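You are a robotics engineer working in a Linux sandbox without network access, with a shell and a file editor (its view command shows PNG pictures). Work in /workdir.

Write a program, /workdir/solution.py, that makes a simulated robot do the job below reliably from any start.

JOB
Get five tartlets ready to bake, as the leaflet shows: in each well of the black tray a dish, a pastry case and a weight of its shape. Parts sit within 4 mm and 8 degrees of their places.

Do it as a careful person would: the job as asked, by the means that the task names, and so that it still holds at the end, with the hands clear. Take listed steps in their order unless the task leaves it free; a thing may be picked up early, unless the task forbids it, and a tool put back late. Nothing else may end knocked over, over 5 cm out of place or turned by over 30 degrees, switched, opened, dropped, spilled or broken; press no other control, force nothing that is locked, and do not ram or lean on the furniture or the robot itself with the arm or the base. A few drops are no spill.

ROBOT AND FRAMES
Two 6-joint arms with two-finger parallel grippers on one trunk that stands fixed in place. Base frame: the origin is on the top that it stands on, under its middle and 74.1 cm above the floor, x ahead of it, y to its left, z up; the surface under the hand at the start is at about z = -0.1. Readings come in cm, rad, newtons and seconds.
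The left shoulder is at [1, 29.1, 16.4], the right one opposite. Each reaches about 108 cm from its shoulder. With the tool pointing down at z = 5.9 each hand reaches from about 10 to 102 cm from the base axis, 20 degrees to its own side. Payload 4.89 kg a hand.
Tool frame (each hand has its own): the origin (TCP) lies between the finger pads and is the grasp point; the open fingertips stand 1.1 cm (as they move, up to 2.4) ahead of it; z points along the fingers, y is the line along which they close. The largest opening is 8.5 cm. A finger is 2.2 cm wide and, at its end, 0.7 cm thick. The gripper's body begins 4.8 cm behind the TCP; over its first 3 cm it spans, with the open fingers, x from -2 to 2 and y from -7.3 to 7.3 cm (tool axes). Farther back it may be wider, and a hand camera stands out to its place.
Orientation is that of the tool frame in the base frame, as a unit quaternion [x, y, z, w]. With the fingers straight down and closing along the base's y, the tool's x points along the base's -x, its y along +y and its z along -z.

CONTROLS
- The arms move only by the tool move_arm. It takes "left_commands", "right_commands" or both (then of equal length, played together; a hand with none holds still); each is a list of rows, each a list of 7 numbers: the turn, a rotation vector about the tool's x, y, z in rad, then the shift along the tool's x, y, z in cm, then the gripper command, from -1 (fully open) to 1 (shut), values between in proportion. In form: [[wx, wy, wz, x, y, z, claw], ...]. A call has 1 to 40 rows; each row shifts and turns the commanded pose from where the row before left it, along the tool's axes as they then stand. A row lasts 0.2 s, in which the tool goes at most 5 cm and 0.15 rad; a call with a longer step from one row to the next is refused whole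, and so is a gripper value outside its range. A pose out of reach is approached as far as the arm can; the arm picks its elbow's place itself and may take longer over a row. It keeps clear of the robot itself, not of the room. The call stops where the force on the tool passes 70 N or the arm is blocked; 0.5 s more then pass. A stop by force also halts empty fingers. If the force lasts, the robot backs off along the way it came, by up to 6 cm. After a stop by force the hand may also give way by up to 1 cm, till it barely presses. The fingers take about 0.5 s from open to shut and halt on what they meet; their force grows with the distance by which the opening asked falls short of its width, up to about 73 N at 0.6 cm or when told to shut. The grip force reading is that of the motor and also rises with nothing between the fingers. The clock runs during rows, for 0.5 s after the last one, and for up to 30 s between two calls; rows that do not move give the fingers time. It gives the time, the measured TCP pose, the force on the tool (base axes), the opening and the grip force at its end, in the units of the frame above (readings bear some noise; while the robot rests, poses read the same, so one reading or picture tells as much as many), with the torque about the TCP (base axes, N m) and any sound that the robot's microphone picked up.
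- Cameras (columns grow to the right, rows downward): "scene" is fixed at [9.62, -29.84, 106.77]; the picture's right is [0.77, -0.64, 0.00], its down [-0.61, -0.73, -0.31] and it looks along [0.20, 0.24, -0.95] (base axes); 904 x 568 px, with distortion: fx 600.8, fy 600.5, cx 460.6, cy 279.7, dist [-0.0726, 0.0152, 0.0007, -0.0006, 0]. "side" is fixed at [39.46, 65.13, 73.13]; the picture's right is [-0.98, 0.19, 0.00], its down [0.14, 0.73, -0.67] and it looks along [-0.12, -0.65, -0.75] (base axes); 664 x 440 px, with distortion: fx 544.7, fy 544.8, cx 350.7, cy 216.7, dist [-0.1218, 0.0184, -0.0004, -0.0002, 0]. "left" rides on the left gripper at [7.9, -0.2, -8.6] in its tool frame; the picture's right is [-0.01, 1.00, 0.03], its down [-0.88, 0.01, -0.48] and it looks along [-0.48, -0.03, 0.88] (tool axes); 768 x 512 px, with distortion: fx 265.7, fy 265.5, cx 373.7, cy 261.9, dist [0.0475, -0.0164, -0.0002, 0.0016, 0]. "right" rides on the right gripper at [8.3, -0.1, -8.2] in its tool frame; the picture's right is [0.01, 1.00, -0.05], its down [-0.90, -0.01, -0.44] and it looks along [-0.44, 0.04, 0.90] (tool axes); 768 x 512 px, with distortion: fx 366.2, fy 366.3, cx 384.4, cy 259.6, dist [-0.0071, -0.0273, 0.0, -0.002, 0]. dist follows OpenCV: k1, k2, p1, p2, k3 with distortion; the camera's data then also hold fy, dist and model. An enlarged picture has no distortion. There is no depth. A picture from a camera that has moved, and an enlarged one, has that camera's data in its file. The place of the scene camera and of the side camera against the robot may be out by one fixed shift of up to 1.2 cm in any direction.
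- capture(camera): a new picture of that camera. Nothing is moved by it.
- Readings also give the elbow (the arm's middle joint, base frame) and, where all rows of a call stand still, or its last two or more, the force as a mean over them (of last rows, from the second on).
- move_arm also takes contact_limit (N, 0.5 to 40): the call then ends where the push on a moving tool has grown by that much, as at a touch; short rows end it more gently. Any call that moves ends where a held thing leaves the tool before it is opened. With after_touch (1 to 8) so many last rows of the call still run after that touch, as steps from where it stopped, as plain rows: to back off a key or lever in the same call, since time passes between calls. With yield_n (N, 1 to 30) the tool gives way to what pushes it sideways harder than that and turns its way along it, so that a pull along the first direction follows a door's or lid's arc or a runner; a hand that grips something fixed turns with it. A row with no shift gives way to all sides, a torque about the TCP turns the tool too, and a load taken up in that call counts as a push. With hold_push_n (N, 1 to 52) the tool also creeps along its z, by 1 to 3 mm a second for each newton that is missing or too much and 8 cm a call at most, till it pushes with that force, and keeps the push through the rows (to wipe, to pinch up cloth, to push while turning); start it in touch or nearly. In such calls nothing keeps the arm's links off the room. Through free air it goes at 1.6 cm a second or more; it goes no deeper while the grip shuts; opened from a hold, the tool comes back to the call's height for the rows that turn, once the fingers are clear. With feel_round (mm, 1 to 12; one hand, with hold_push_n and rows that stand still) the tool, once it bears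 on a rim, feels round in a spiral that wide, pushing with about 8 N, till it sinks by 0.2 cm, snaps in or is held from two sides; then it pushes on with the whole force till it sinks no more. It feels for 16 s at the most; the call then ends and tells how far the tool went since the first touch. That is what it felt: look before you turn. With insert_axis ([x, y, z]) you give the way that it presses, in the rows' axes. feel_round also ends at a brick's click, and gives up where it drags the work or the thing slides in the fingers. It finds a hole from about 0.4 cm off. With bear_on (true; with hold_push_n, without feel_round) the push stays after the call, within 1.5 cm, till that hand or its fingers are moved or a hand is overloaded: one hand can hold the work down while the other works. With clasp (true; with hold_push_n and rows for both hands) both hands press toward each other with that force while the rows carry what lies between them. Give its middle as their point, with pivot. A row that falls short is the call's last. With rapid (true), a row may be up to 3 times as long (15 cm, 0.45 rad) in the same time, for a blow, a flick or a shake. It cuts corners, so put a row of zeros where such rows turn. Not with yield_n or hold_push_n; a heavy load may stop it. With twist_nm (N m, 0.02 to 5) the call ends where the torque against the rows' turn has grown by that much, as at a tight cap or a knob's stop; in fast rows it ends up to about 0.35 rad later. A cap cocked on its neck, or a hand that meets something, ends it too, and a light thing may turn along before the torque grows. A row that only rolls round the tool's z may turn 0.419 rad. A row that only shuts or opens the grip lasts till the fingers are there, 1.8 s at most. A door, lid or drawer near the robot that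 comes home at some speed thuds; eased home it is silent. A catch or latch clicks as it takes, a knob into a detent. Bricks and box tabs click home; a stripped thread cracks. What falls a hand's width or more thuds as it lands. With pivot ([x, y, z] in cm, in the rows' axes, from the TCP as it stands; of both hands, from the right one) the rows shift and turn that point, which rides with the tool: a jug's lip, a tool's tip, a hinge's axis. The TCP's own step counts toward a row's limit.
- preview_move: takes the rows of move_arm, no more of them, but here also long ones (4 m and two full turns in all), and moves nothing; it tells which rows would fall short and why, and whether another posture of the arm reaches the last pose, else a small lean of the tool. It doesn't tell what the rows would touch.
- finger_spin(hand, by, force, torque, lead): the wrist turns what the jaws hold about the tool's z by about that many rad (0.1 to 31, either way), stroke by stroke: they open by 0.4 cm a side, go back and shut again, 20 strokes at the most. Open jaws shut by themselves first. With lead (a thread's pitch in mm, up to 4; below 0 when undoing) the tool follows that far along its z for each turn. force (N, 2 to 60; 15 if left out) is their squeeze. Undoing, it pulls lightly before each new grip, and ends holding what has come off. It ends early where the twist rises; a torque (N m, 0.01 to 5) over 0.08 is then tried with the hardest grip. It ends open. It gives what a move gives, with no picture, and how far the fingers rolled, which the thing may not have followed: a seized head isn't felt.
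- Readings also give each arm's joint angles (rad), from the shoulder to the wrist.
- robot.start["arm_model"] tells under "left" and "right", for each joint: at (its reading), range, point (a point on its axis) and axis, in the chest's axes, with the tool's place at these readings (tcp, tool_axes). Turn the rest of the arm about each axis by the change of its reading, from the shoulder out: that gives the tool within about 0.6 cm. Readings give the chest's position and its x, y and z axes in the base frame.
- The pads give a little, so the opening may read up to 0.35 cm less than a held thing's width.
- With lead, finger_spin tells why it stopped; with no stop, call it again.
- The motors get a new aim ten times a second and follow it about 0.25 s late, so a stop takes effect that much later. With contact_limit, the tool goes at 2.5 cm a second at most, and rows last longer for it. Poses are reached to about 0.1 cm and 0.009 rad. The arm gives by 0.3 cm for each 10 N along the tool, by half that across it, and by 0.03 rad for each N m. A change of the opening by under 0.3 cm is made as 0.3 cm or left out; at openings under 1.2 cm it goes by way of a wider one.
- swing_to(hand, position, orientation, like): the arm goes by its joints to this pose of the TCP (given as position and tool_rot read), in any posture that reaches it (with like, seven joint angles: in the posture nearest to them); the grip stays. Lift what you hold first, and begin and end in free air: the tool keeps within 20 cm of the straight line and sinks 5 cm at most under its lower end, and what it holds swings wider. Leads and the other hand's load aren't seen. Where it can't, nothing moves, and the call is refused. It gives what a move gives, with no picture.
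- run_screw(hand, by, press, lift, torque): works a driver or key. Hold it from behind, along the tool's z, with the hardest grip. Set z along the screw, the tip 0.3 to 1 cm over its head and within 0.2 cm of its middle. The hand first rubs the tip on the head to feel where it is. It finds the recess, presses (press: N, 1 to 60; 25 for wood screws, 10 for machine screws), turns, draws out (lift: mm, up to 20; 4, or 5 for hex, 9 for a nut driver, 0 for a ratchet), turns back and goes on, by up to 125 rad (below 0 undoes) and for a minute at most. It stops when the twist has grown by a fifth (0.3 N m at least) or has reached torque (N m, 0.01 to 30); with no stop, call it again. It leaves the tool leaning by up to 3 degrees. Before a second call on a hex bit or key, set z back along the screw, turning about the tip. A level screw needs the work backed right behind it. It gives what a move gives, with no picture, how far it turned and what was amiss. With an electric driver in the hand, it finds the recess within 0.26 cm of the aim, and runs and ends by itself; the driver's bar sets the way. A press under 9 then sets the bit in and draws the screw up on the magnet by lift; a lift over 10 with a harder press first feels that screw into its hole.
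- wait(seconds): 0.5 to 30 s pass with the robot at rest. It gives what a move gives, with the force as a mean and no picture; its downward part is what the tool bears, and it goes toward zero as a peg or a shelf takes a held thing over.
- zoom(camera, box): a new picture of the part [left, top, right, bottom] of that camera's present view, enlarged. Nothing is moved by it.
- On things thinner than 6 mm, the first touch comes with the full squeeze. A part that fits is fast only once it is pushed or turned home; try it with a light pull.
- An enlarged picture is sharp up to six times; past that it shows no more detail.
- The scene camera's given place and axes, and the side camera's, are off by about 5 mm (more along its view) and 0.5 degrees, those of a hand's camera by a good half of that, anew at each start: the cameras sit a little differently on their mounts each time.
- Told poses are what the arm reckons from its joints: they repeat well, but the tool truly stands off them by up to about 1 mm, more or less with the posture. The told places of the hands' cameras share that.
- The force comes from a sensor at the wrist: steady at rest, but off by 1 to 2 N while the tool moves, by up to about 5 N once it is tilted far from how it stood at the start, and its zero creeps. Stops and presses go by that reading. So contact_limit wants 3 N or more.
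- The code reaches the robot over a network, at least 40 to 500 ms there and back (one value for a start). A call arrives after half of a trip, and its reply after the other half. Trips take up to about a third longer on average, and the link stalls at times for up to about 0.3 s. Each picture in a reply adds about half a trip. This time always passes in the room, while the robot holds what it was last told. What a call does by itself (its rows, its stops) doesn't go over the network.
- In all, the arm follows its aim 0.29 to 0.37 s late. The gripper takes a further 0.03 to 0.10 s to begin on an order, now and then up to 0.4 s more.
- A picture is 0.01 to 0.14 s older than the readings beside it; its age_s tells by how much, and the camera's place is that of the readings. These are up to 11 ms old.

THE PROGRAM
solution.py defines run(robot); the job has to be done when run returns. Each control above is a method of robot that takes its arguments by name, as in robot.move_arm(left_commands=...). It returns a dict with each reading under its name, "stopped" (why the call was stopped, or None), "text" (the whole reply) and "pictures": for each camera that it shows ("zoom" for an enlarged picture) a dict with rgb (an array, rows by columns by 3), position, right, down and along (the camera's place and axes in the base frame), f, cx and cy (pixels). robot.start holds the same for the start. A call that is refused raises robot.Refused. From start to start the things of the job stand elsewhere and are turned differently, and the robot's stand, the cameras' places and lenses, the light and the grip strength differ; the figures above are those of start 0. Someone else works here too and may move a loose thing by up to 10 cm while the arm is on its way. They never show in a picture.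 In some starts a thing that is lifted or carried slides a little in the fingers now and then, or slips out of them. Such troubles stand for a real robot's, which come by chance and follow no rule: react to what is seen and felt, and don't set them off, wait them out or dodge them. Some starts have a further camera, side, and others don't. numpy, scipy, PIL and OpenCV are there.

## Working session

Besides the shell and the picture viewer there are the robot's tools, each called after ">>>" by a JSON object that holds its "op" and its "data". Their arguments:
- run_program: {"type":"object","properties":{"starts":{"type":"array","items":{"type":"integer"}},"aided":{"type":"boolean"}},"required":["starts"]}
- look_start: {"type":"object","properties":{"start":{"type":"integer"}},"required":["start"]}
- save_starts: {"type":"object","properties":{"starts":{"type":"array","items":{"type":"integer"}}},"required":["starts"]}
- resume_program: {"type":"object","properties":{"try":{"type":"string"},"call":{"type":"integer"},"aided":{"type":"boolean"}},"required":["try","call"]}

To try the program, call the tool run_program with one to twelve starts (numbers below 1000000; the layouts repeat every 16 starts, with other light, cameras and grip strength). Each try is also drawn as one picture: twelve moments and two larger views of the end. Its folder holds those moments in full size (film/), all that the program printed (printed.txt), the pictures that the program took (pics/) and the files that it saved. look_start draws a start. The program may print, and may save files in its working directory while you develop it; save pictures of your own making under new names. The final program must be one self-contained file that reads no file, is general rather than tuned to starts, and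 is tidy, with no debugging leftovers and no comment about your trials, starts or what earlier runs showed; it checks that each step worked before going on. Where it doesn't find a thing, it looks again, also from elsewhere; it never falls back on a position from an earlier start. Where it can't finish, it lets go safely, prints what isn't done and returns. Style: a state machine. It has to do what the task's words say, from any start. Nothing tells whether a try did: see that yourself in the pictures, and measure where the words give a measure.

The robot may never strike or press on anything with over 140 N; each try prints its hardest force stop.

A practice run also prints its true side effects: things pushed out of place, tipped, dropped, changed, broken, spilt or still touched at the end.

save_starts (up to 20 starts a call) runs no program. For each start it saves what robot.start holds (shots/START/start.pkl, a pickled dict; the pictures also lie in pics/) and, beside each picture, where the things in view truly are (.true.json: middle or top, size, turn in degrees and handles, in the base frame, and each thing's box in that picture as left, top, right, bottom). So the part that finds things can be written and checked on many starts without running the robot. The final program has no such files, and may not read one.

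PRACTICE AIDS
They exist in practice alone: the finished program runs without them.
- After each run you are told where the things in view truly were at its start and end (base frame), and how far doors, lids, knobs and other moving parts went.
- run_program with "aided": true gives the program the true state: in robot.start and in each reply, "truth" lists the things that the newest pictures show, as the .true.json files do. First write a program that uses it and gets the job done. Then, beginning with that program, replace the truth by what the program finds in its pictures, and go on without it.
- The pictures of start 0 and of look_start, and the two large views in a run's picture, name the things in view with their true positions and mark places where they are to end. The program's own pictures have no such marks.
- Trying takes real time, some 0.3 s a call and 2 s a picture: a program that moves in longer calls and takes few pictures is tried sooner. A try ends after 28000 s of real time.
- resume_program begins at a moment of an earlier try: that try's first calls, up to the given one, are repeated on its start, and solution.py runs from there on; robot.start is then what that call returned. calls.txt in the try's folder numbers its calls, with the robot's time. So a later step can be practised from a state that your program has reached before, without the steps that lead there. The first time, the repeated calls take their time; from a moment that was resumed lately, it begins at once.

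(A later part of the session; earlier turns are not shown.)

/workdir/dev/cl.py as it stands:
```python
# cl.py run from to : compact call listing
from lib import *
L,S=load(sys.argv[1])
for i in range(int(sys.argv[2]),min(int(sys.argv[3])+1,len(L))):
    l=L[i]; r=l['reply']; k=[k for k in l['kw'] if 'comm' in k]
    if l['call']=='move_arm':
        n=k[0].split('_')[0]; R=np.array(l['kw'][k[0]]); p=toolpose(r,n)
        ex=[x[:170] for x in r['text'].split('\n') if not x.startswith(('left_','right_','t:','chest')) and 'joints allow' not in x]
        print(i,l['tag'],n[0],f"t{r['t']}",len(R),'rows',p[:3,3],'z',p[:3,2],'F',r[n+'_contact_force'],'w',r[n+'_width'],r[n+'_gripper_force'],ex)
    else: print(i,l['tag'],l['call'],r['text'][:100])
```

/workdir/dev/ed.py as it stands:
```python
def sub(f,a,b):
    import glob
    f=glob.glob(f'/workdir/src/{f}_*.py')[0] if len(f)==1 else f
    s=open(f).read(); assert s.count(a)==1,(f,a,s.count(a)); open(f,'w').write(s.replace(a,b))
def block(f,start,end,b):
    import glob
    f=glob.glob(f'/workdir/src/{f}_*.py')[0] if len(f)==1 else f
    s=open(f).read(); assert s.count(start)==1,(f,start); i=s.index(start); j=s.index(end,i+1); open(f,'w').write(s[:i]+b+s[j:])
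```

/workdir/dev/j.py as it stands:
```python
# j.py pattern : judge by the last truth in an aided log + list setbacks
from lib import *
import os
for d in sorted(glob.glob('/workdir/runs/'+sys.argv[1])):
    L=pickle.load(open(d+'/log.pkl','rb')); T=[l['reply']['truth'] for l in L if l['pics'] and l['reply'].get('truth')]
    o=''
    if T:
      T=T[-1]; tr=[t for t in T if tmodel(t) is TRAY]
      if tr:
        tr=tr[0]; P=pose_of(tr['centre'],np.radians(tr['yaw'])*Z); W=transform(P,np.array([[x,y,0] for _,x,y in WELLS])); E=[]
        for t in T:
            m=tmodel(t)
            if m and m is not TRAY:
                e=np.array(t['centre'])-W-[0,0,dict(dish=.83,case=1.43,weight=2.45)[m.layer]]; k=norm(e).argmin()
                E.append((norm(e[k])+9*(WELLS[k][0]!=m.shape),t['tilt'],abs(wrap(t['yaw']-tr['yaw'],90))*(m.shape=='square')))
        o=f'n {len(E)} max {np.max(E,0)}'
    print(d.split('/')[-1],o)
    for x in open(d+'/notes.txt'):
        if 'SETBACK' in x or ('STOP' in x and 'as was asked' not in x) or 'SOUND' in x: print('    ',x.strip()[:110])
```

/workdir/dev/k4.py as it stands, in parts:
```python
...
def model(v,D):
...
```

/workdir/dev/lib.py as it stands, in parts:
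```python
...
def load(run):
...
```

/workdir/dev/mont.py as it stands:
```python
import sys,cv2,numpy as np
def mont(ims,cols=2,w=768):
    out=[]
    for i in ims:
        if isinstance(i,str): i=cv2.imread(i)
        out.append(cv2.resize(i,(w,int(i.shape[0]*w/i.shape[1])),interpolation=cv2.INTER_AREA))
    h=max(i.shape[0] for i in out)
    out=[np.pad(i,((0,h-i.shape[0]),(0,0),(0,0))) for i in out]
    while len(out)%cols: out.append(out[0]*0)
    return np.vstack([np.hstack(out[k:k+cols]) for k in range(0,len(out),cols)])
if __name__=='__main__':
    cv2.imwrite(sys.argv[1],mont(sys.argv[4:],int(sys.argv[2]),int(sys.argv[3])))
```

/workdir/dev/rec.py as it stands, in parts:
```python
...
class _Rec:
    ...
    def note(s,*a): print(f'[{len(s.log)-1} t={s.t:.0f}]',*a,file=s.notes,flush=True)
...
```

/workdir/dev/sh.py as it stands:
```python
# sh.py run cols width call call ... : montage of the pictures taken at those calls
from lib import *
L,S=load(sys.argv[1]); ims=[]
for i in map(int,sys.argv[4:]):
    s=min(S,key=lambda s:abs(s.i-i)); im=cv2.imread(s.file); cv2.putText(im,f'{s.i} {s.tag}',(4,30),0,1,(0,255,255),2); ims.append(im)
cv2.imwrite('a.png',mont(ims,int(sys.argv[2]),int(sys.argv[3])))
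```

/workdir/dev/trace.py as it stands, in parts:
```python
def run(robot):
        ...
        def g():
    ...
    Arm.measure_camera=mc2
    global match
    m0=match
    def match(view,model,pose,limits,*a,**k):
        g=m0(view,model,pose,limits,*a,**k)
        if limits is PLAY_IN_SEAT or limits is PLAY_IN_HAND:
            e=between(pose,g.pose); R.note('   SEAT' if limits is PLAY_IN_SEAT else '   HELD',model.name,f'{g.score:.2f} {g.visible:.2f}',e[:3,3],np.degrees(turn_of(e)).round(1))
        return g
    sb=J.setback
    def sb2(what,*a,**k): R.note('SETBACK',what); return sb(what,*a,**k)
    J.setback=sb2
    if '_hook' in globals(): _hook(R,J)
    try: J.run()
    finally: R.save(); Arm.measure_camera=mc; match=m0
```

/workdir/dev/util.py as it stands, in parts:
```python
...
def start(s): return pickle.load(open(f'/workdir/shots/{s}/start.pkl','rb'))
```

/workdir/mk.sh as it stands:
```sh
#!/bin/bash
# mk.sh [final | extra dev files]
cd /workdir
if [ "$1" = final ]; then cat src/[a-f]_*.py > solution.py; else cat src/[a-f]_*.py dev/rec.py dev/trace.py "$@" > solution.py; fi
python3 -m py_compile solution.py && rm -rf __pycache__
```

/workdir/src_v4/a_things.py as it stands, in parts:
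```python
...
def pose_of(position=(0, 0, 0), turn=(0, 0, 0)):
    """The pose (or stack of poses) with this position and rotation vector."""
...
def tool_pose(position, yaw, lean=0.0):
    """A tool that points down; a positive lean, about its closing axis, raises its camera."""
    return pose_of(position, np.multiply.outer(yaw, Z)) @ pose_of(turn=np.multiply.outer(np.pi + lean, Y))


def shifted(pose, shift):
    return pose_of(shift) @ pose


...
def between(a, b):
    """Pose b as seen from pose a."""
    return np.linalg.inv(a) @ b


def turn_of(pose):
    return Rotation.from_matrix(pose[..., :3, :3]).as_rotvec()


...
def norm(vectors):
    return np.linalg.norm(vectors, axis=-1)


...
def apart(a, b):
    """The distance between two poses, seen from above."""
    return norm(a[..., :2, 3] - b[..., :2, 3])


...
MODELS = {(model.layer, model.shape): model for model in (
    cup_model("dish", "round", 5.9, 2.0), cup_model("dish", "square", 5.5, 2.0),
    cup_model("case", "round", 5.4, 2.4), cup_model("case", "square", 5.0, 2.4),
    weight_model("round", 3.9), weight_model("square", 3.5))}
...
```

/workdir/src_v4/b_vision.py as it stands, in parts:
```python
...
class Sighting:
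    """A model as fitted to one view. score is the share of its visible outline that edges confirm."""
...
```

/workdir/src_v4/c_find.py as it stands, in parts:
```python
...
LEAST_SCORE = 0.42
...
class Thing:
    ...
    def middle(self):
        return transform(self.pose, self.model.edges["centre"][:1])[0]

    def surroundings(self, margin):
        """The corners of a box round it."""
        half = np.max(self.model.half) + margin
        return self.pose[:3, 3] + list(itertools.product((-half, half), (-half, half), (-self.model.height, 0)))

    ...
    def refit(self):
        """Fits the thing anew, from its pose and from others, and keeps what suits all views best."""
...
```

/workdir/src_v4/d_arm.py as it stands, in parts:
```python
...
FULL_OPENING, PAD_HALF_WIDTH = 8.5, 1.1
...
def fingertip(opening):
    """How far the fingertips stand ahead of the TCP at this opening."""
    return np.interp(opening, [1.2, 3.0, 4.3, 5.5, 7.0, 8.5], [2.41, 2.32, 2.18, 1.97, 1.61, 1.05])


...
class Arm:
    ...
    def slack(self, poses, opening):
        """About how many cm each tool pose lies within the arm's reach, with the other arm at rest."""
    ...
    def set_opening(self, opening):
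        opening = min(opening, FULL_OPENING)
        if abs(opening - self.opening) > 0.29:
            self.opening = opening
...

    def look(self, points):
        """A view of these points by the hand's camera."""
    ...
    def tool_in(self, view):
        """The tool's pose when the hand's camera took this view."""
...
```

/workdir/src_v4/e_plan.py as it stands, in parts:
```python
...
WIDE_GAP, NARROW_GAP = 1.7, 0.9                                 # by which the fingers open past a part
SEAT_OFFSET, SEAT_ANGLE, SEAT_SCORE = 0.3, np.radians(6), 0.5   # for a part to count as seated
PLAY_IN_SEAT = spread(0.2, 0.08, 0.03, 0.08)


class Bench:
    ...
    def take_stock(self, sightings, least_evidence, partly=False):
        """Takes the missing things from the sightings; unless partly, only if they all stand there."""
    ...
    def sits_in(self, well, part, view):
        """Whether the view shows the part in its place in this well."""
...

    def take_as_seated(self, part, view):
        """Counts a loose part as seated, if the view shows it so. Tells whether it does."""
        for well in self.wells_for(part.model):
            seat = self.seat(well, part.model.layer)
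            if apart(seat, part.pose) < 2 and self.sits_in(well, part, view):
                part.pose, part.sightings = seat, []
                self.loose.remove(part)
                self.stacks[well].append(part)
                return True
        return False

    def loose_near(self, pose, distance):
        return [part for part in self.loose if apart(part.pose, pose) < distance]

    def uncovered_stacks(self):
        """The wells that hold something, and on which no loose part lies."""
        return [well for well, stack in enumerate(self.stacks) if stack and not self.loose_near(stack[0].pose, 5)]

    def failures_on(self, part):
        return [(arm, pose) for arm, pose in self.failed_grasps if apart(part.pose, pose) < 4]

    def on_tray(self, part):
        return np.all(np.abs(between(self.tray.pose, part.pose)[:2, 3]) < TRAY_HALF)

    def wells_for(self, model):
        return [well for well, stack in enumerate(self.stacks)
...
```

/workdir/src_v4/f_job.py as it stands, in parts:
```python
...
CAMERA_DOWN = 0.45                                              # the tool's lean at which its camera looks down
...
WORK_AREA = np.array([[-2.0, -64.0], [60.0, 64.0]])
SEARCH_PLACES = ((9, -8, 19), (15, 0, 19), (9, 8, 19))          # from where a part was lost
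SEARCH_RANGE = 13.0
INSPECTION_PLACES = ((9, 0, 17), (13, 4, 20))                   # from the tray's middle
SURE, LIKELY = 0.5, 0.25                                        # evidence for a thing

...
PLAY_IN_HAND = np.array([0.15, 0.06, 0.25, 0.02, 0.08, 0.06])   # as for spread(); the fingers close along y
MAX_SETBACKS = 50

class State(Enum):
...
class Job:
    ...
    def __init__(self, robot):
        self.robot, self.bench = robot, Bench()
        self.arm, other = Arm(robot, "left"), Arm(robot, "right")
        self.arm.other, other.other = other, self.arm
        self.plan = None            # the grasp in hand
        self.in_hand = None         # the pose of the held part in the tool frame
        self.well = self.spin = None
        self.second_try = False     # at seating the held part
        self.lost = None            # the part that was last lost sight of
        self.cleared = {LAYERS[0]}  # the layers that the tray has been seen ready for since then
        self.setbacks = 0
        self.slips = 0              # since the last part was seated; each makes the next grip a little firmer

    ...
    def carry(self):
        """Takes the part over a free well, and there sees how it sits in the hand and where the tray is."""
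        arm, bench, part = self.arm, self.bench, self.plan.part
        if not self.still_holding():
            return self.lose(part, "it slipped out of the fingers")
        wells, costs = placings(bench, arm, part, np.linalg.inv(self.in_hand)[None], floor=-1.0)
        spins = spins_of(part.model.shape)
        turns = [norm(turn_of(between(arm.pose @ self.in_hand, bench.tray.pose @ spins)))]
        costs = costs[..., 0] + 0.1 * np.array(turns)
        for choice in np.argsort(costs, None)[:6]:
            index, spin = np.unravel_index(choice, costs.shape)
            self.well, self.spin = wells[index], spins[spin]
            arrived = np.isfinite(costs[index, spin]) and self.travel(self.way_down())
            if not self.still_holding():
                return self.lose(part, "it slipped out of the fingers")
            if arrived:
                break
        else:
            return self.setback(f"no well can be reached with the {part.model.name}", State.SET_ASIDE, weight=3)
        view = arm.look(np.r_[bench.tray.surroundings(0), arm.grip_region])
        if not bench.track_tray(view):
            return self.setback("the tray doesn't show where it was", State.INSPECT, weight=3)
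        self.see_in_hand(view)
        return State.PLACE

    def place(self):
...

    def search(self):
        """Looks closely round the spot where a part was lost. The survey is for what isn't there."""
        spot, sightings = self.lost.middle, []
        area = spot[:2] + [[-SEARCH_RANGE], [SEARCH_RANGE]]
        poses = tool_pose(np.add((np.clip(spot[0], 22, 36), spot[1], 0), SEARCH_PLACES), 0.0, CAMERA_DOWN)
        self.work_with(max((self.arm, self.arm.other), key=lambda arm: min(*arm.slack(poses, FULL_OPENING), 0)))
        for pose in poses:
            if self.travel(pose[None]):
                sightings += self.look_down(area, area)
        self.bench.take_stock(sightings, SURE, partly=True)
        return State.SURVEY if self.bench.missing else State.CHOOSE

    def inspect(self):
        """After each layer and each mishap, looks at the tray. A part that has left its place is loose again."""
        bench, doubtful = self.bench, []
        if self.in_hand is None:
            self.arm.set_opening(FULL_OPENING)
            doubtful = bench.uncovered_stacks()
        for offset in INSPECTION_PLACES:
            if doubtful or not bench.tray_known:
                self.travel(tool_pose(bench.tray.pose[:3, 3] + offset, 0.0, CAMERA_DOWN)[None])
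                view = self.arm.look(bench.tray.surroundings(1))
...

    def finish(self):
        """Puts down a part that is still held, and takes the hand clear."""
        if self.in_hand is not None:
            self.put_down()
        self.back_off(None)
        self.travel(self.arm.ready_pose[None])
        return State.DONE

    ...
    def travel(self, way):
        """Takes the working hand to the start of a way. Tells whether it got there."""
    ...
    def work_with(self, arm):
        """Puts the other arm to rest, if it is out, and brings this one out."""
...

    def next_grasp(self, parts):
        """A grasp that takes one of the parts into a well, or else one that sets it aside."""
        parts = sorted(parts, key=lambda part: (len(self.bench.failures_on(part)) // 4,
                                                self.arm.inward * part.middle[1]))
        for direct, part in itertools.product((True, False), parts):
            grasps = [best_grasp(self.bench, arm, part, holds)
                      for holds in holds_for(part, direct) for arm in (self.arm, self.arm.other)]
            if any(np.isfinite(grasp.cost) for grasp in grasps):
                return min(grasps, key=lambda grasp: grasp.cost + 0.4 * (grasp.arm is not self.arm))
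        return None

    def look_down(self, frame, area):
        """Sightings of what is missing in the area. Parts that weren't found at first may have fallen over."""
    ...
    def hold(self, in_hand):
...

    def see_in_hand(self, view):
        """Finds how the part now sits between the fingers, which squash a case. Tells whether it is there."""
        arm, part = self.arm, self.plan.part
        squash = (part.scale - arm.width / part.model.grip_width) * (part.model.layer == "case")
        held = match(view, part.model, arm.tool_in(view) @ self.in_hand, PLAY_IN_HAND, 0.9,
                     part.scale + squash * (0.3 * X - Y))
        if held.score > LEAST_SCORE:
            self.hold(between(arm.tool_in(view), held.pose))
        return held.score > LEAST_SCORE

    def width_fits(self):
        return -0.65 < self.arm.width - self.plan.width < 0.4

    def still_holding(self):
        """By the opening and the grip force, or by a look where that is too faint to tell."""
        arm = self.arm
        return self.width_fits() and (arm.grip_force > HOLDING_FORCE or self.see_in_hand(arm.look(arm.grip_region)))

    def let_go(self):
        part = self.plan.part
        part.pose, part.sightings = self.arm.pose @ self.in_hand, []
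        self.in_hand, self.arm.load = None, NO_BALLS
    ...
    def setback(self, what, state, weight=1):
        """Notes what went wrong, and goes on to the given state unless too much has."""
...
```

```bash
cd /workdir/dev && cat > e3.py <<'E'
from ed import *
sub('e','''SEAT_OFFSET, SEAT_ANGLE, SEAT_SCORE = 0.3, np.radians(6), 0.5   # for a part to count as seated
''','''SEAT_OFFSET, SEAT_ANGLE, SEAT_SCORE = 0.3, np.radians(6), 0.5   # for a part to count as seated
SEAT_DISTANCE = 0.5                                             # the same, seen from afar and with its height
''')
block('e','    def take_as_seated','    def loose_near','''    def take_as_seated(self, part, view):
        """Counts a loose part as seated, if the view shows it so and it isn't known to tilt. Tells whether it does."""
        for well in self.wells_for(part.model):
            seat = self.seat(well, part.model.layer)
            if apart(seat, part.pose) < 2 and part.pose[2, 2] > np.cos(SEAT_ANGLE) and self.sits_in(well, part, view):
                part.pose, part.sightings = seat, []
                self.loose.remove(part)
                self.stacks[well].append(part)
                return True
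        return False

    def confirm_top(self, well, views):
        """Measures a well's top part in several views, as one may hide a tilt. If it is off, it is loose again."""
        part = self.stacks[well][-1]
        seat = self.seat(well, part.model.layer)
        part.sightings = [Sighting(part.model, view, seat) for view in views]
        part.refit()
        error = between(seat, part.pose)
        if part.evidence > LIKELY and norm(error[:3, 3]) < SEAT_DISTANCE and norm(turn_of(error)) < SEAT_ANGLE:
            part.pose, part.sightings = seat, []
            return True
        self.loose.append(self.stacks[well].pop())
        return False

''')
block('f','SEARCH_PLACES = ','SURE, LIKELY','''CLOSE_PLACES = ((9, -8, 19), (15, 0, 19), (9, 8, 19))           # of the hand, from a spot that it looks at
SEARCH_RANGE = 13.0
''')
block('f','    def search(self)','    def finish(self)','''    def search(self):
        """Looks closely round the spot where a part was lost. The survey is for what isn't there."""
        area, sightings = self.lost.middle[:2] + [[-SEARCH_RANGE], [SEARCH_RANGE]], []
        for _ in self.go_round(self.lost.middle):
            sightings += self.look_down(area, area)
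        self.bench.take_stock(sightings, SURE, partly=True)
        return State.SURVEY if self.bench.missing else State.CHOOSE

    def inspect(self):
        """After each layer and each mishap, measures how the parts sit in the tray."""
        bench = self.bench
        views = [self.arm.look(bench.tray.surroundings(1)) for _ in self.go_round(bench.tray.middle)]
        views = list(filter(bench.track_tray, views))
        bench.tray_known = bool(views)
        if not views:
            return self.setback("the tray isn't where it was", State.SURVEY)
        self.cleared.add(bench.layer)
        confirmed = [bench.confirm_top(well, views) for well in bench.uncovered_stacks()]
        return State.CHOOSE if all(confirmed) else self.setback("a part doesn't seem to sit right", State.CHOOSE)

''')
sub('f','''    def next_grasp(self, parts):''','''    def go_round(self, spot):
        """Takes a hand that reaches them to places from which it looks down on the spot, and yields at each."""
        poses = tool_pose(np.add((np.clip(spot[0], 22, 36), spot[1], 0), CLOSE_PLACES), 0.0, CAMERA_DOWN)
        if self.in_hand is None:
            self.work_with(max((self.arm, self.arm.other), key=lambda arm: min(*arm.slack(poses, FULL_OPENING), 0)))
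            self.arm.set_opening(FULL_OPENING)
        for pose in poses:
            if self.travel(pose[None]):
                yield

    def next_grasp(self, parts):''')
sub('f','''        self.second_try = False
        return State.CARRY if''','''        self.second_try, self.cleared = False, {part.model.layer}
        return State.CARRY if''')
sub('f','''# the layers that the tray has been seen ready for since then''','''# the layers that the tray has been seen to be ready for''')
sub('f','''        self.see_in_hand(view)
        return State.PLACE
''','''        planned = self.in_hand
        self.see_in_hand(view)
        if norm(turn_of(between(planned, self.in_hand))) > 0.2:
            return self.setback(f"the {part.model.name} has swung in the fingers", State.CARRY)
        return State.PLACE
''')
block('f','    def see_in_hand','    def width_fits','''    def see_in_hand(self, view):
        """Finds how the part now sits between the fingers. Tells whether it is there.

        They squash a case, and a part may have swung about the line between their tips.
        """
        def fit(swing):
            pose = tool @ pose_of(pivot, swing * Y) @ shifted(self.in_hand, -pivot)
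            return match(view, part.model, pose, PLAY_IN_HAND, 0.9, part.scale + squash * (0.3 * X - Y))

        arm, part = self.arm, self.plan.part
        tool, pivot = arm.tool_in(view), (fingertip(arm.width) - 0.4) * Z
        squash = (part.scale - arm.width / part.model.grip_width) * (part.model.layer == "case")
        held = fit(0.0)
        if held.score < 0.5:
            swung = max(map(fit, SWINGS), key=lambda sighting: sighting.score)
            held = swung if swung.score > max(held.score + 0.12, 0.5) else held
        if held.score > LEAST_SCORE:
            self.hold(between(tool, held.pose))
        return held.score > LEAST_SCORE

''')
sub('f','MAX_SETBACKS = 50','SWINGS = (-0.6, -0.4, -0.2, 0.2, 0.4, 0.6)\nMAX_SETBACKS = 50')
sub('trace.py','''    sb=J.setback
''','''    ct=J.bench.confirm_top
    def ct2(well,views):
        p=J.bench.stacks[well][-1]; seat=J.bench.seat(well,p.model.layer); rf=p.refit
        def rf2():
            rf(); e=between(seat,p.pose); T=[t for t in (R.truth or []) if p.model.layer in t['name']]
            t=min(T,key=lambda t:norm(t['centre'][:2]-seat[:2,3])) if T else {}
            R.note('   TOP',p.model.name,e[:3,3],np.degrees(turn_of(e)).round(1),np.array([g.score for g in p.sightings]),'true tilt',t.get('tilt'))
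        p.refit=rf2; r=ct(well,views); del p.refit; return r
    J.bench.confirm_top=ct2
    sb=J.setback
''')
E
python3 e3.py && cat > hook6.py <<'E'

def _hook(R,J):
    # development only: set some parts down off their seat
    rng=np.random.default_rng(int(abs(R.start['left_position'][0])*1000)); n=[0]; pl=J.place; wd=J.way_down
    todo={'dish':[1,3],'case':[1,3],'weight':[1,3]}; cnt={k:0 for k in todo}
    def place():
        l=J.plan.part.model.layer; cnt[l]+=1
        if cnt[l]-1 in todo[l]:
            a=rng.uniform(0,6.28); d=rng.uniform(0.45,0.8)*np.array([np.cos(a),np.sin(a),0])+{'dish':0.7,'case':0.9,'weight':0.9}[l]*Z
            R.note('HOOK offset',d); J.way_down=lambda: shifted(wd(),d)
        try: return pl()
        finally: J.way_down=wd
    J.place=place
E
cd .. && ./mk.sh && awk 'length>120{print FILENAME":"FNR": "length}' src/*.py
```

```text
(no output)
```

>>> {"op": "run_program", "data": {"starts": [70012,92], "aided": true}}

```text
start 70012: the program ran to its end; ended at 590 s after 328 calls; force stops 0; side effects: none; picture: runs/028_start70012/film.png
truly, at the start (base frame, cm): tartlet tray middle [27.5, 8.1, -0.1], turned -96.0 degrees; round tartlet dish middle [40.7, 31.0, 1.0], turned 20.0 degrees; round pastry case middle [37.2, -13.8, 1.2], turned 170.0 degrees; round pastry weight middle [45.8, 20.2, 2.2], turned 79.0 degrees; round tartlet dish middle [26.1, 52.3, 0.8], turned 164.0 degrees; round pastry case middle [13.0, -29.7, 0.5], turned -1.0 degrees; round pastry weight middle [41.2, 5.1, 2.2], turned -165.0 degrees; round tartlet dish middle [27.9, 23.3, 1.4], turned -46.0 degrees; round pastry case middle [25.8, -10.5, 1.5], turned -32.0 degrees; round pastry weight middle [44.9, -5.9, 1.7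], turned 83.0 degrees; square tartlet dish middle [31.4, -33.0, 1.3], turned 128.0 degrees; square pastry case middle [38.0, 47.8, 1.5], turned 108.0 degrees; square pastry weight middle [38.2, 20.4, 1.7], turned -104.0 degrees; square tartlet dish middle [21.0, 37.2, 1.0], turned -176.0 degrees; square pastry case middle [15.4, -8.7, 0.5], turned 67.0 degrees; square pastry weight middle [38.4, -2.0, 2.2], turned 149.0 degrees
truly, at the end (base frame, cm): tartlet tray middle [27.5, 8.2, -0.1], turned -96.0 degrees; round tartlet dish middle [30.5, -1.1, 0.7], turned 27.0 degrees; round pastry case middle [31.6, 7.6, 1.3], turned 179.0 degrees; round pastry weight middle [32.6, 16.4, 2.3], turned 73.0 degrees; round tartlet dish middle [31.5, 7.6, 0.7], turned 97.0 degrees; round pastry case middle [32.5, 16.4, 1.3], turned 54.0 degrees; round pastry weight middle [31.6, 7.6, 2.3], turned -171.0 degrees; round tartlet dish middle [32.5, 16.5, 0.7], turned -52.0 degrees; round pastry case middle [30.6, -1.0, 1.3], turned -22.0 degrees; round pastry weight middle [30.6, -1.0, 2.3], turned 77.0 degrees; square tartlet dish middle [22.7, 4.2, 0.7], turned 174.0 degrees; square pastry case middle [23.7, 13.0, 1.3], turned 84.0 degrees; square pastry weight middle [23.8, 12.9, 2.3], turned -95.0 degrees; square tartlet dish middle [23.7, 13.1, 0.7], turned 172.0 degrees; square pastry case middle [22.8, 4.2, 1.3], turned 84.0 degrees; square pastry weight middle [22.8, 4.2, 2.3], turned 174.0 degrees
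All five tartlets are ready to bake.

start 92: the program ran to its end; ended at 558 s after 391 calls; force stops 0; side effects: none; picture: runs/028_start92/film.png
truly, at the start (base frame, cm): tartlet tray middle [27.5, 8.1, -0.1], turned -96.0 degrees; round tartlet dish middle [40.7, 31.0, 1.0], turned 20.0 degrees; round pastry case middle [37.2, -13.8, 1.2], turned 170.0 degrees; round pastry weight middle [45.8, 20.2, 2.2], turned 79.0 degrees; round tartlet dish middle [26.1, 52.2, 0.8], turned 164.0 degrees; round pastry case middle [13.0, -29.7, 0.5], turned -1.0 degrees; round pastry weight middle [41.2, 5.1, 2.2], turned -165.0 degrees; round tartlet dish middle [27.9, 23.3, 1.4], turned -46.0 degrees; round pastry case middle [25.8, -10.5, 1.5], turned -32.0 degrees; round pastry weight middle [44.9, -5.9, 1.7], turned 83.0 degrees; square tartlet dish middle [31.4, -33.0, 1.3], turned 128.0 degrees; square pastry case middle [38.0, 47.8, 1.5], turned 108.0 degrees; square pastry weight middle [38.2, 20.4, 1.7], turned -106.0 degrees; square tartlet dish middle [21.0, 37.2, 1.0], turned -176.0 degrees; square pastry case middle [15.4, -8.7, 0.5], turned 67.0 degrees; square pastry weight middle [38.4, -2.0, 2.2], turned 149.0 degrees
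truly, at the end (base frame, cm): tartlet tray middle [27.3, 8.1, -0.1], turned -96.0 degrees; round tartlet dish middle [30.4, -1.2, 0.7], turned 28.0 degrees; round pastry case middle [31.5, 7.6, 1.3], turned 180.0 degrees; round pastry weight middle [32.4, 16.5, 2.3], turned 78.0 degrees; round tartlet dish middle [31.4, 7.6, 0.7], turned 97.0 degrees; round pastry case middle [32.4, 16.4, 1.3], turned 49.0 degrees; round pastry weight middle [31.5, 7.7, 2.3], turned -172.0 degrees; round tartlet dish middle [32.5, 16.4, 0.7], turned -52.0 degrees; round pastry case middle [30.5, -1.1, 1.3], turned -22.0 degrees; round pastry weight middle [30.5, -1.1, 2.3], turned 81.0 degrees; square tartlet dish middle [22.6, 4.2, 0.7], turned 174.0 degrees; square pastry case middle [23.6, 13.0, 1.3], turned 84.0 degrees; square pastry weight middle [23.5, 13.0, 2.3], turned 174.0 degrees; square tartlet dish middle [23.6, 13.1, 0.7], turned 171.0 degrees; square pastry case middle [22.7, 4.3, 1.3], turned 84.0 degrees; square pastry weight middle [22.6, 4.2, 2.3], turned 174.0 degrees
Setback: the square case has to be found again: it slipped out of the fingers.
Setback: the round case wasn't picked up: the fingers didn't get hold of it.
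Setback: the round case wasn't picked up: the fingers didn't get hold of it.
All five tartlets are ready to bake.
```

```bash
cd /workdir/dev && export OMP_NUM_THREADS=1 OPENBLAS_NUM_THREADS=1 && python3 j.py '028_*' | cut -c1-150; grep -h TOP ../runs/028_*/notes.txt | sed 's/^.*TOP //' | awk 'NR%3==0' | cut -c1-120; grep -B3 "didn't get hold" ../runs/028_start92/notes.txt | cut -c1-170; grep -A8 "APPROACH.*square dish \[2" ../runs/028_start92/notes.txt | cut -c1-200
```

```text
028_start70012 n 15 max [0.28 0.   2.  ]
     [175 t=326] STOP stopped in row 1 (left hand): the held thing left the tool; the commanded pose is now the mea
     [176 t=327] STOP stopped in row 1 (left hand): the held thing left the tool; the commanded pose is now the mea
028_start92 n 15 max [0.19 0.   3.  ]
     [148 t=228] STOP stopped in row 5 (left hand): the held thing left the tool; the commanded pose is now the mea
     [150 t=229] SETBACK the square case has to be found again: it slipped out of the fingers
     [253 t=370] SETBACK the round case wasn't picked up: the fingers didn't get hold of it
     [263 t=384] SETBACK the round case wasn't picked up: the fingers didn't get hold of it
     [274 t=402] STOP stopped in row 16 (left hand): the held thing left the tool; the commanded pose is now the me
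round dish [ 0.04 -0.09  0.2 ] [ 0.  0. -0.] [0.82 0.79 0.73] true tilt 0
stopped in row 1 (left hand): the held thing left the tool; the commanded pose is now the measured one
round case [0.12 0.02 0.21] [0. 0. 0.] [0.74 0.76 0.79] true tilt 0
square case [-0.03  0.12  0.19] [ 0.   0.  -0.2] [0.76 0.75 0.74] true tilt 0
round weight [ 0.03 -0.05 -0.12] [-0.  0. -0.] [0.85 0.77 0.69] true tilt 0
round dish [-0.    0.04 -0.09] [-0.  0. -0.] [0.75 0.86 0.79] true tilt 0
square dish [-0.15 -0.05 -0.16] [-0.   0.  -2.5] [0.74 0.7  0.73] true tilt 0
round dish [ 0.08 -0.02  0.06] [-0. -0. -0.] [0.75 0.86 0.8 ] true tilt 0
square dish [-0.08 -0.07 -0.01] [-0.  -0.  -2.5] [0.74 0.7  0.72] true tilt 0
round case [ 0.03 -0.01  0.14] [-0.  0. -0.] [0.78 0.81 0.59] true tilt 0
square case [ 0.   -0.07  0.11] [-0.   0.  -0.1] [0.78 0.65 0.76] true tilt 0
round weight [-0.01 -0.05 -0.25] [-0.  0. -0.] [0.76 0.73 0.88] true tilt 0
square weight [ 0.05 -0.19 -0.24] [-0.   0.   0.8] [0.66 0.57 0.59] true tilt 0
[242 t=354] check -> CHOOSE 
[245 t=359] choose -> APPROACH left round case [ 12.92 -29.74   2.07] tilt 0 cost 0.85 lean 0.20 open 7.2
[248 t=361] approach -> GRASP [ 13.05 -29.74   1.79] tilt 0 scale 1.016 [0.63 0.68 0.71 0.81 0.82]
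[253 t=370] SETBACK the round case wasn't picked up: the fingers didn't get hold of it
[253 t=370] grasp -> CHOOSE w 7.21 F 0.1
[255 t=372] choose -> APPROACH left round case [ 13.05 -29.74   1.79] tilt 0 cost 1.27 lean 0.20 open 7.2
[258 t=375] approach -> GRASP [ 13.08 -29.81   1.75] tilt 0 scale 1.015 [0.79 0.79]
[263 t=384] SETBACK the round case wasn't picked up: the fingers didn't get hold of it
[91 t=142] choose -> APPROACH right square dish [20.71 37.18  1.9 ] tilt 19 cost 1.55 lean 0.70 open 7.2
[94 t=144] approach -> GRASP [20.65 37.13  1.91] tilt 19 scale 1.002 [0.61 0.64 0.64 0.8  0.81]
[97 t=151] grasp -> CARRY w 5.47 F 18.1
[100 t=154]    HELD square dish 0.65 1.00 [-0.02  0.   -0.02] [-0.  -1.2 -0. ]
[100 t=154] carry -> PLACE well 3 inhand [-0.02  0.   -0.02] [-0.   -1.15 -0.04] F 17.9 tray [27.34  8.01  0.41] -96.7 0.998 [[0.57 0.61]]
[104 t=163] place -> CHECK 
[105 t=163]    SEAT square dish 0.81 1.00 [-0.16 -0.09 -0.01] [ 0.2  0.1 -2.5]
[105 t=163] check -> CHOOSE 
[112 t=178] choose -> APPROACH left round dish [26.22 52.43  1.95] tilt 13 cost 0.30 lean 0.00 open 7.6
```

```bash
cd /workdir/dev && export OMP_NUM_THREADS=1 OPENBLAS_NUM_THREADS=1 && python3 cl.py 028_start92 249 276 | grep -E "grasp|carry l" | cut -c1-130; python3 cl.py 028_start92 101 104 | cut -c1-150; python3 - <<'E'
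from lib import *
import collections
R=collections.defaultdict(list)
for d in sorted(glob.glob('/workdir/runs/02[1458]_*')):
    try: L=pickle.load(open(d+'/log.pkl','rb'))
    except Exception: continue
    for i,l in enumerate(L[:-1]):
        if l.get('tag')=='grasp' and L[i+1]['tag']=='carry' and l['extra']['part'][0]=='case':
            n=[k for k in l['kw'] if 'comm' in k][0].split('_')[0]; r=L[i-1]['reply']; m=MODELS[l['extra']['part']]
            R[m.name].append((l['extra']['scale'],(1-l['kw'][n+'_commands'][0][6])*4.25,r[n+'_width'],r[n+'_gripper_force'],r[n+'_width']-l['extra']['scale']*m.grip_width))
for k in R: print(k,len(R[k])); print(np.percentile(R[k],[0,5,25,50,75,95,100],axis=0).T.round(3))
for r in ('028_start92','028_start70012'):
  L=pickle.load(open(f'/workdir/runs/{r}/log.pkl','rb')); p=None
  for i,l in enumerate(L):
    t=[t['centre'] for t in l['reply'].get('truth') or [] if 'tray' in t['name']]
    if t and l['pics'] and t!=p: print(i,l.get('tag'),t); p=t
E
```

```text
249 grasp l t364.0 11 rows [ 13.08 -29.7    3.05] z [-0.11 -0.17 -0.98] F [-0.1, -0.4, -0.5] w 7.24 0.0 []
250 grasp l t365.1 1 rows [ 13.08 -29.7    3.05] z [-0.11 -0.17 -0.98] F [0.3, -0.7, -0.3] w 5.44 0.0 []
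251 grasp l t366.6 1 rows [ 13.06 -29.7    3.15] z [-0.11 -0.17 -0.98] F [0.7, -0.5, 1.1] w 4.79 14.5 []
252 grasp l t367.6 1 rows [ 13.08 -29.68   3.08] z [-0.1  -0.17 -0.98] F [0.2, -0.6, -0.5] w 7.21 0.1 []
253 grasp l t369.9 8 rows [ 13.65 -28.74  10.04] z [-0.1  -0.17 -0.98] F [0.2, -0.8, -0.7] w 7.21 0.1 []
259 grasp l t378.5 11 rows [ 13.04 -29.76   2.93] z [-0.   -0.2  -0.98] F [0.1, 0.0, -0.3] w 7.21 0.0 []
260 grasp l t379.6 1 rows [ 13.04 -29.76   2.92] z [-0.   -0.2  -0.98] F [-0.1, -0.1, -0.4] w 5.47 0.0 []
261 grasp l t380.7 1 rows [ 13.04 -29.75   2.95] z [-0.   -0.19 -0.98] F [0.1, 0.1, -0.7] w 6.05 0.6 []
262 grasp l t381.8 1 rows [ 13.04 -29.77   2.95] z [-0.   -0.19 -0.98] F [0.0, 0.2, -0.5] w 7.24 0.1 []
263 grasp l t384.1 8 rows [ 13.11 -28.58   9.98] z [ 0.01 -0.2  -0.98] F [0.2, 0.3, -0.8] w 7.24 0.0 []
269 grasp l t393.2 11 rows [ 13.09 -29.82   2.97] z [-0.18 -0.09 -0.98] F [0.5, -0.1, -0.2] w 7.24 0.1 []
270 grasp l t394.3 1 rows [ 13.1  -29.82   2.97] z [-0.18 -0.09 -0.98] F [0.2, -0.3, -0.2] w 5.44 0.1 []
271 grasp l t395.8 1 rows [ 13.1  -29.82   3.  ] z [-0.18 -0.09 -0.98] F [0.4, -0.1, 0.6] w 5.2 0.4 []
272 grasp l t398.1 8 rows [ 14.05 -29.3    9.98] z [-0.18 -0.09 -0.98] F [0.1, -0.3, -0.6] w 5.2 0.9 []
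274 carry l t402.1 17 rows [31.65 15.4  11.13] z [ 0.02 -0.19 -0.98] F [0.0, 0.2, -1.2] w 5.17 0.4 ['stopped in row 16 (left hand)
101 place r t156.4 6 rows [24.07 12.78  5.5 ] z [-0.65  0.08 -0.75] F [-1.9, 2.1, -1.3] w 5.47 17.8 []
102 place r t159.3 11 rows [23.99 12.8   2.93] z [-0.66  0.07 -0.75] F [-1.9, 2.0, -1.4] w 5.47 17.9 []
103 place r t160.4 1 rows [23.99 12.79  2.93] z [-0.66  0.08 -0.75] F [-1.7, 2.3, -0.9] w 6.39 0.1 []
104 place r t162.7 8 rows [26.97 12.46  8.85] z [-0.66  0.08 -0.75] F [-2.4, 1.9, -1.2] w 6.39 0.0 []
square case 43
[[ 1.    1.    1.01  1.01  1.01  1.01  1.01]
 [ 4.61  4.61  4.64  4.64  4.67  4.69  4.7 ]
 [ 4.55  4.6   4.61  4.67  4.68  4.75  4.81]
 [ 0.    1.21  2.    2.3   2.5   2.99  3.1 ]
 [-0.49 -0.46 -0.41 -0.38 -0.35 -0.29 -0.24]]
round case 53
[[ 1.    1.01  1.01  1.01  1.01  1.01  1.02]
 [ 5.01  5.04  5.06  5.08  5.1   5.11  5.12]
 [ 4.87  4.96  5.02  5.08  5.13  5.2   5.24]
 [ 0.    0.64  1.2   1.7   2.1   2.88  3.5 ]
 [-0.59 -0.5  -0.44 -0.38 -0.33 -0.27 -0.19]]
0 None [[27.5, 8.1, -0.1]]
54 check [[27.4, 8.1, -0.1]]
306 carry [[27.3, 8.1, -0.1]]
0 None [[27.5, 8.1, -0.1]]
243 carry [[27.5, 8.2, -0.1]]
```

```bash
cd /workdir/dev && export OMP_NUM_THREADS=1 OPENBLAS_NUM_THREADS=1 && python3 - <<'E'
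from lib import *
L,S=load('028_start92')
for i in (250,251,260,261,270,271):
    l=L[i]; print(i,(1-l['kw']['left_commands'][0][6])*4.25,[x[:140] for x in l['reply']['text'].split('\n') if not x.startswith(('right_','chest','left_j','left_e','left_p','left_tool'))])
n=0
for d in sorted(glob.glob('/workdir/runs/0[12]*')):
    try: L=pickle.load(open(d+'/log.pkl','rb'))
    except Exception: continue
    for i,l in enumerate(L):
        e=l.get('extra') or {}
        if l['call']=='move_arm' and e.get('part') and e['part'][0]=='case' and l['tag'] in('grasp','carry','place'):
            a=[k for k in l['kw'] if 'comm' in k][0].split('_')[0]; r=l['reply']; c=(1-l['kw'][a+'_commands'][0][6])*4.25; n+=1
            if r[a+'_gripper_force']>5 or abs(r[a+'_width']-c)>0.3: print(d[14:],i,l['tag'],e['part'][1],round(c,2),r[a+'_width'],r[a+'_gripper_force'])
print(n)
E
python3 sh.py 028_start92 4 380 248 258 268 281
```

```text
250 5.423231455863812 ['t: 365.1', 'left_contact_force: [0.3, -0.7, -0.3]', 'left_mean force: [0.21, -0.49, -0.46]', 'left_torque: [0.1, 0.05, -0.02]', 'left_width: 5.44', 'left_gripper_force: 0.0', "left joints allow a turn about the tool's z of: [0.698, -0.873]"]
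251 5.113231455863812 ['t: 366.6', 'left_contact_force: [0.7, -0.5, 1.1]', 'left_mean force: [0.28, -0.39, 0.31]', 'left_torque: [0.1, 0.12, -0.03]', 'left_width: 4.79', 'left_gripper_force: 14.5', "left joints allow a turn about the tool's z of: [0.698, -0.873]"]
260 5.433945739303482 ['t: 379.6', 'left_contact_force: [-0.1, -0.1, -0.4]', 'left_mean force: [-0.02, -0.15, -0.44]', 'left_torque: [0.01, 0.0, 0.0]', 'left_width: 5.47', 'left_gripper_force: 0.0', "left joints allow a turn about the tool's z of: [1.222, -0.349]"]
261 5.123945739303481 ['t: 380.7', 'left_contact_force: [0.1, 0.1, -0.7]', 'left_mean force: [0.01, -0.11, 0.12]', 'left_torque: [-0.03, -0.01, 0.0]', 'left_width: 6.05', 'left_gripper_force: 0.6', "left joints allow a turn about the tool's z of: [1.222, -0.349]"]
270 5.4336979102251854 ['t: 394.3', 'left_contact_force: [0.2, -0.3, -0.2]', 'left_mean force: [0.18, -0.24, -0.23]', 'left_torque: [0.05, 0.03, -0.02]', 'left_width: 5.44', 'left_gripper_force: 0.1', "left joints allow a turn about the tool's z of: [0.175, -1.396]"]
271 5.123697910225185 ['t: 395.8', 'left_contact_force: [0.4, -0.1, 0.6]', 'left_mean force: [0.17, -0.19, 0.37]', 'left_torque: [0.03, 0.05, -0.02]', 'left_width: 5.2', 'left_gripper_force: 0.4', "left joints allow a turn about the tool's z of: [0.175, -1.396]"]
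012_start52 179 place round 4.61 4.65 5.1
012_start56 135 grasp square 4.53 4.48 5.7
014_start60 189 place square 4.19 3.96 21.2
014_start62 208 grasp round 4.65 4.83 6.2
014_start62 228 grasp round 4.64 4.64 5.6
014_start62 229 grasp round 4.64 4.64 5.1
014_start62 231 carry round 4.64 4.64 5.6
014_start62 233 place round 4.64 4.64 5.2
014_start62 234 place round 4.64 4.64 5.8
028_start92 251 grasp round 5.11 4.79 14.5
028_start92 261 grasp round 5.12 6.05 0.6
2072
```

View /workdir/dev/a.png

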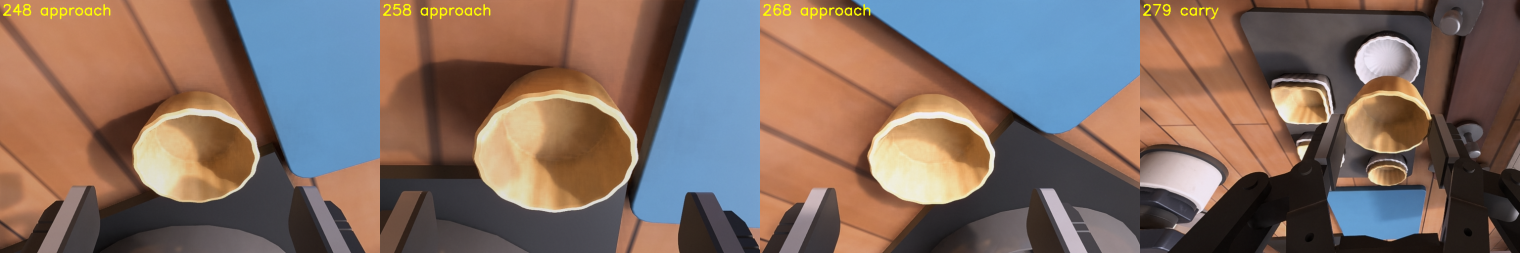

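```bash
cd /workdir && cat >> dev/hook6.py <<'E'
    global top_holds
    th=top_holds
    def top_holds(model):
        h=th(model)
        if model.name=='square dish' and J.setbacks<6: h.costs=h.costs+20*(h.poses[:,0,3]<1.6)+20*(h.poses[:,2,3]<1.4)
        return h
E
./mk.sh dev/hook6.py
```

```text
(no output)
```

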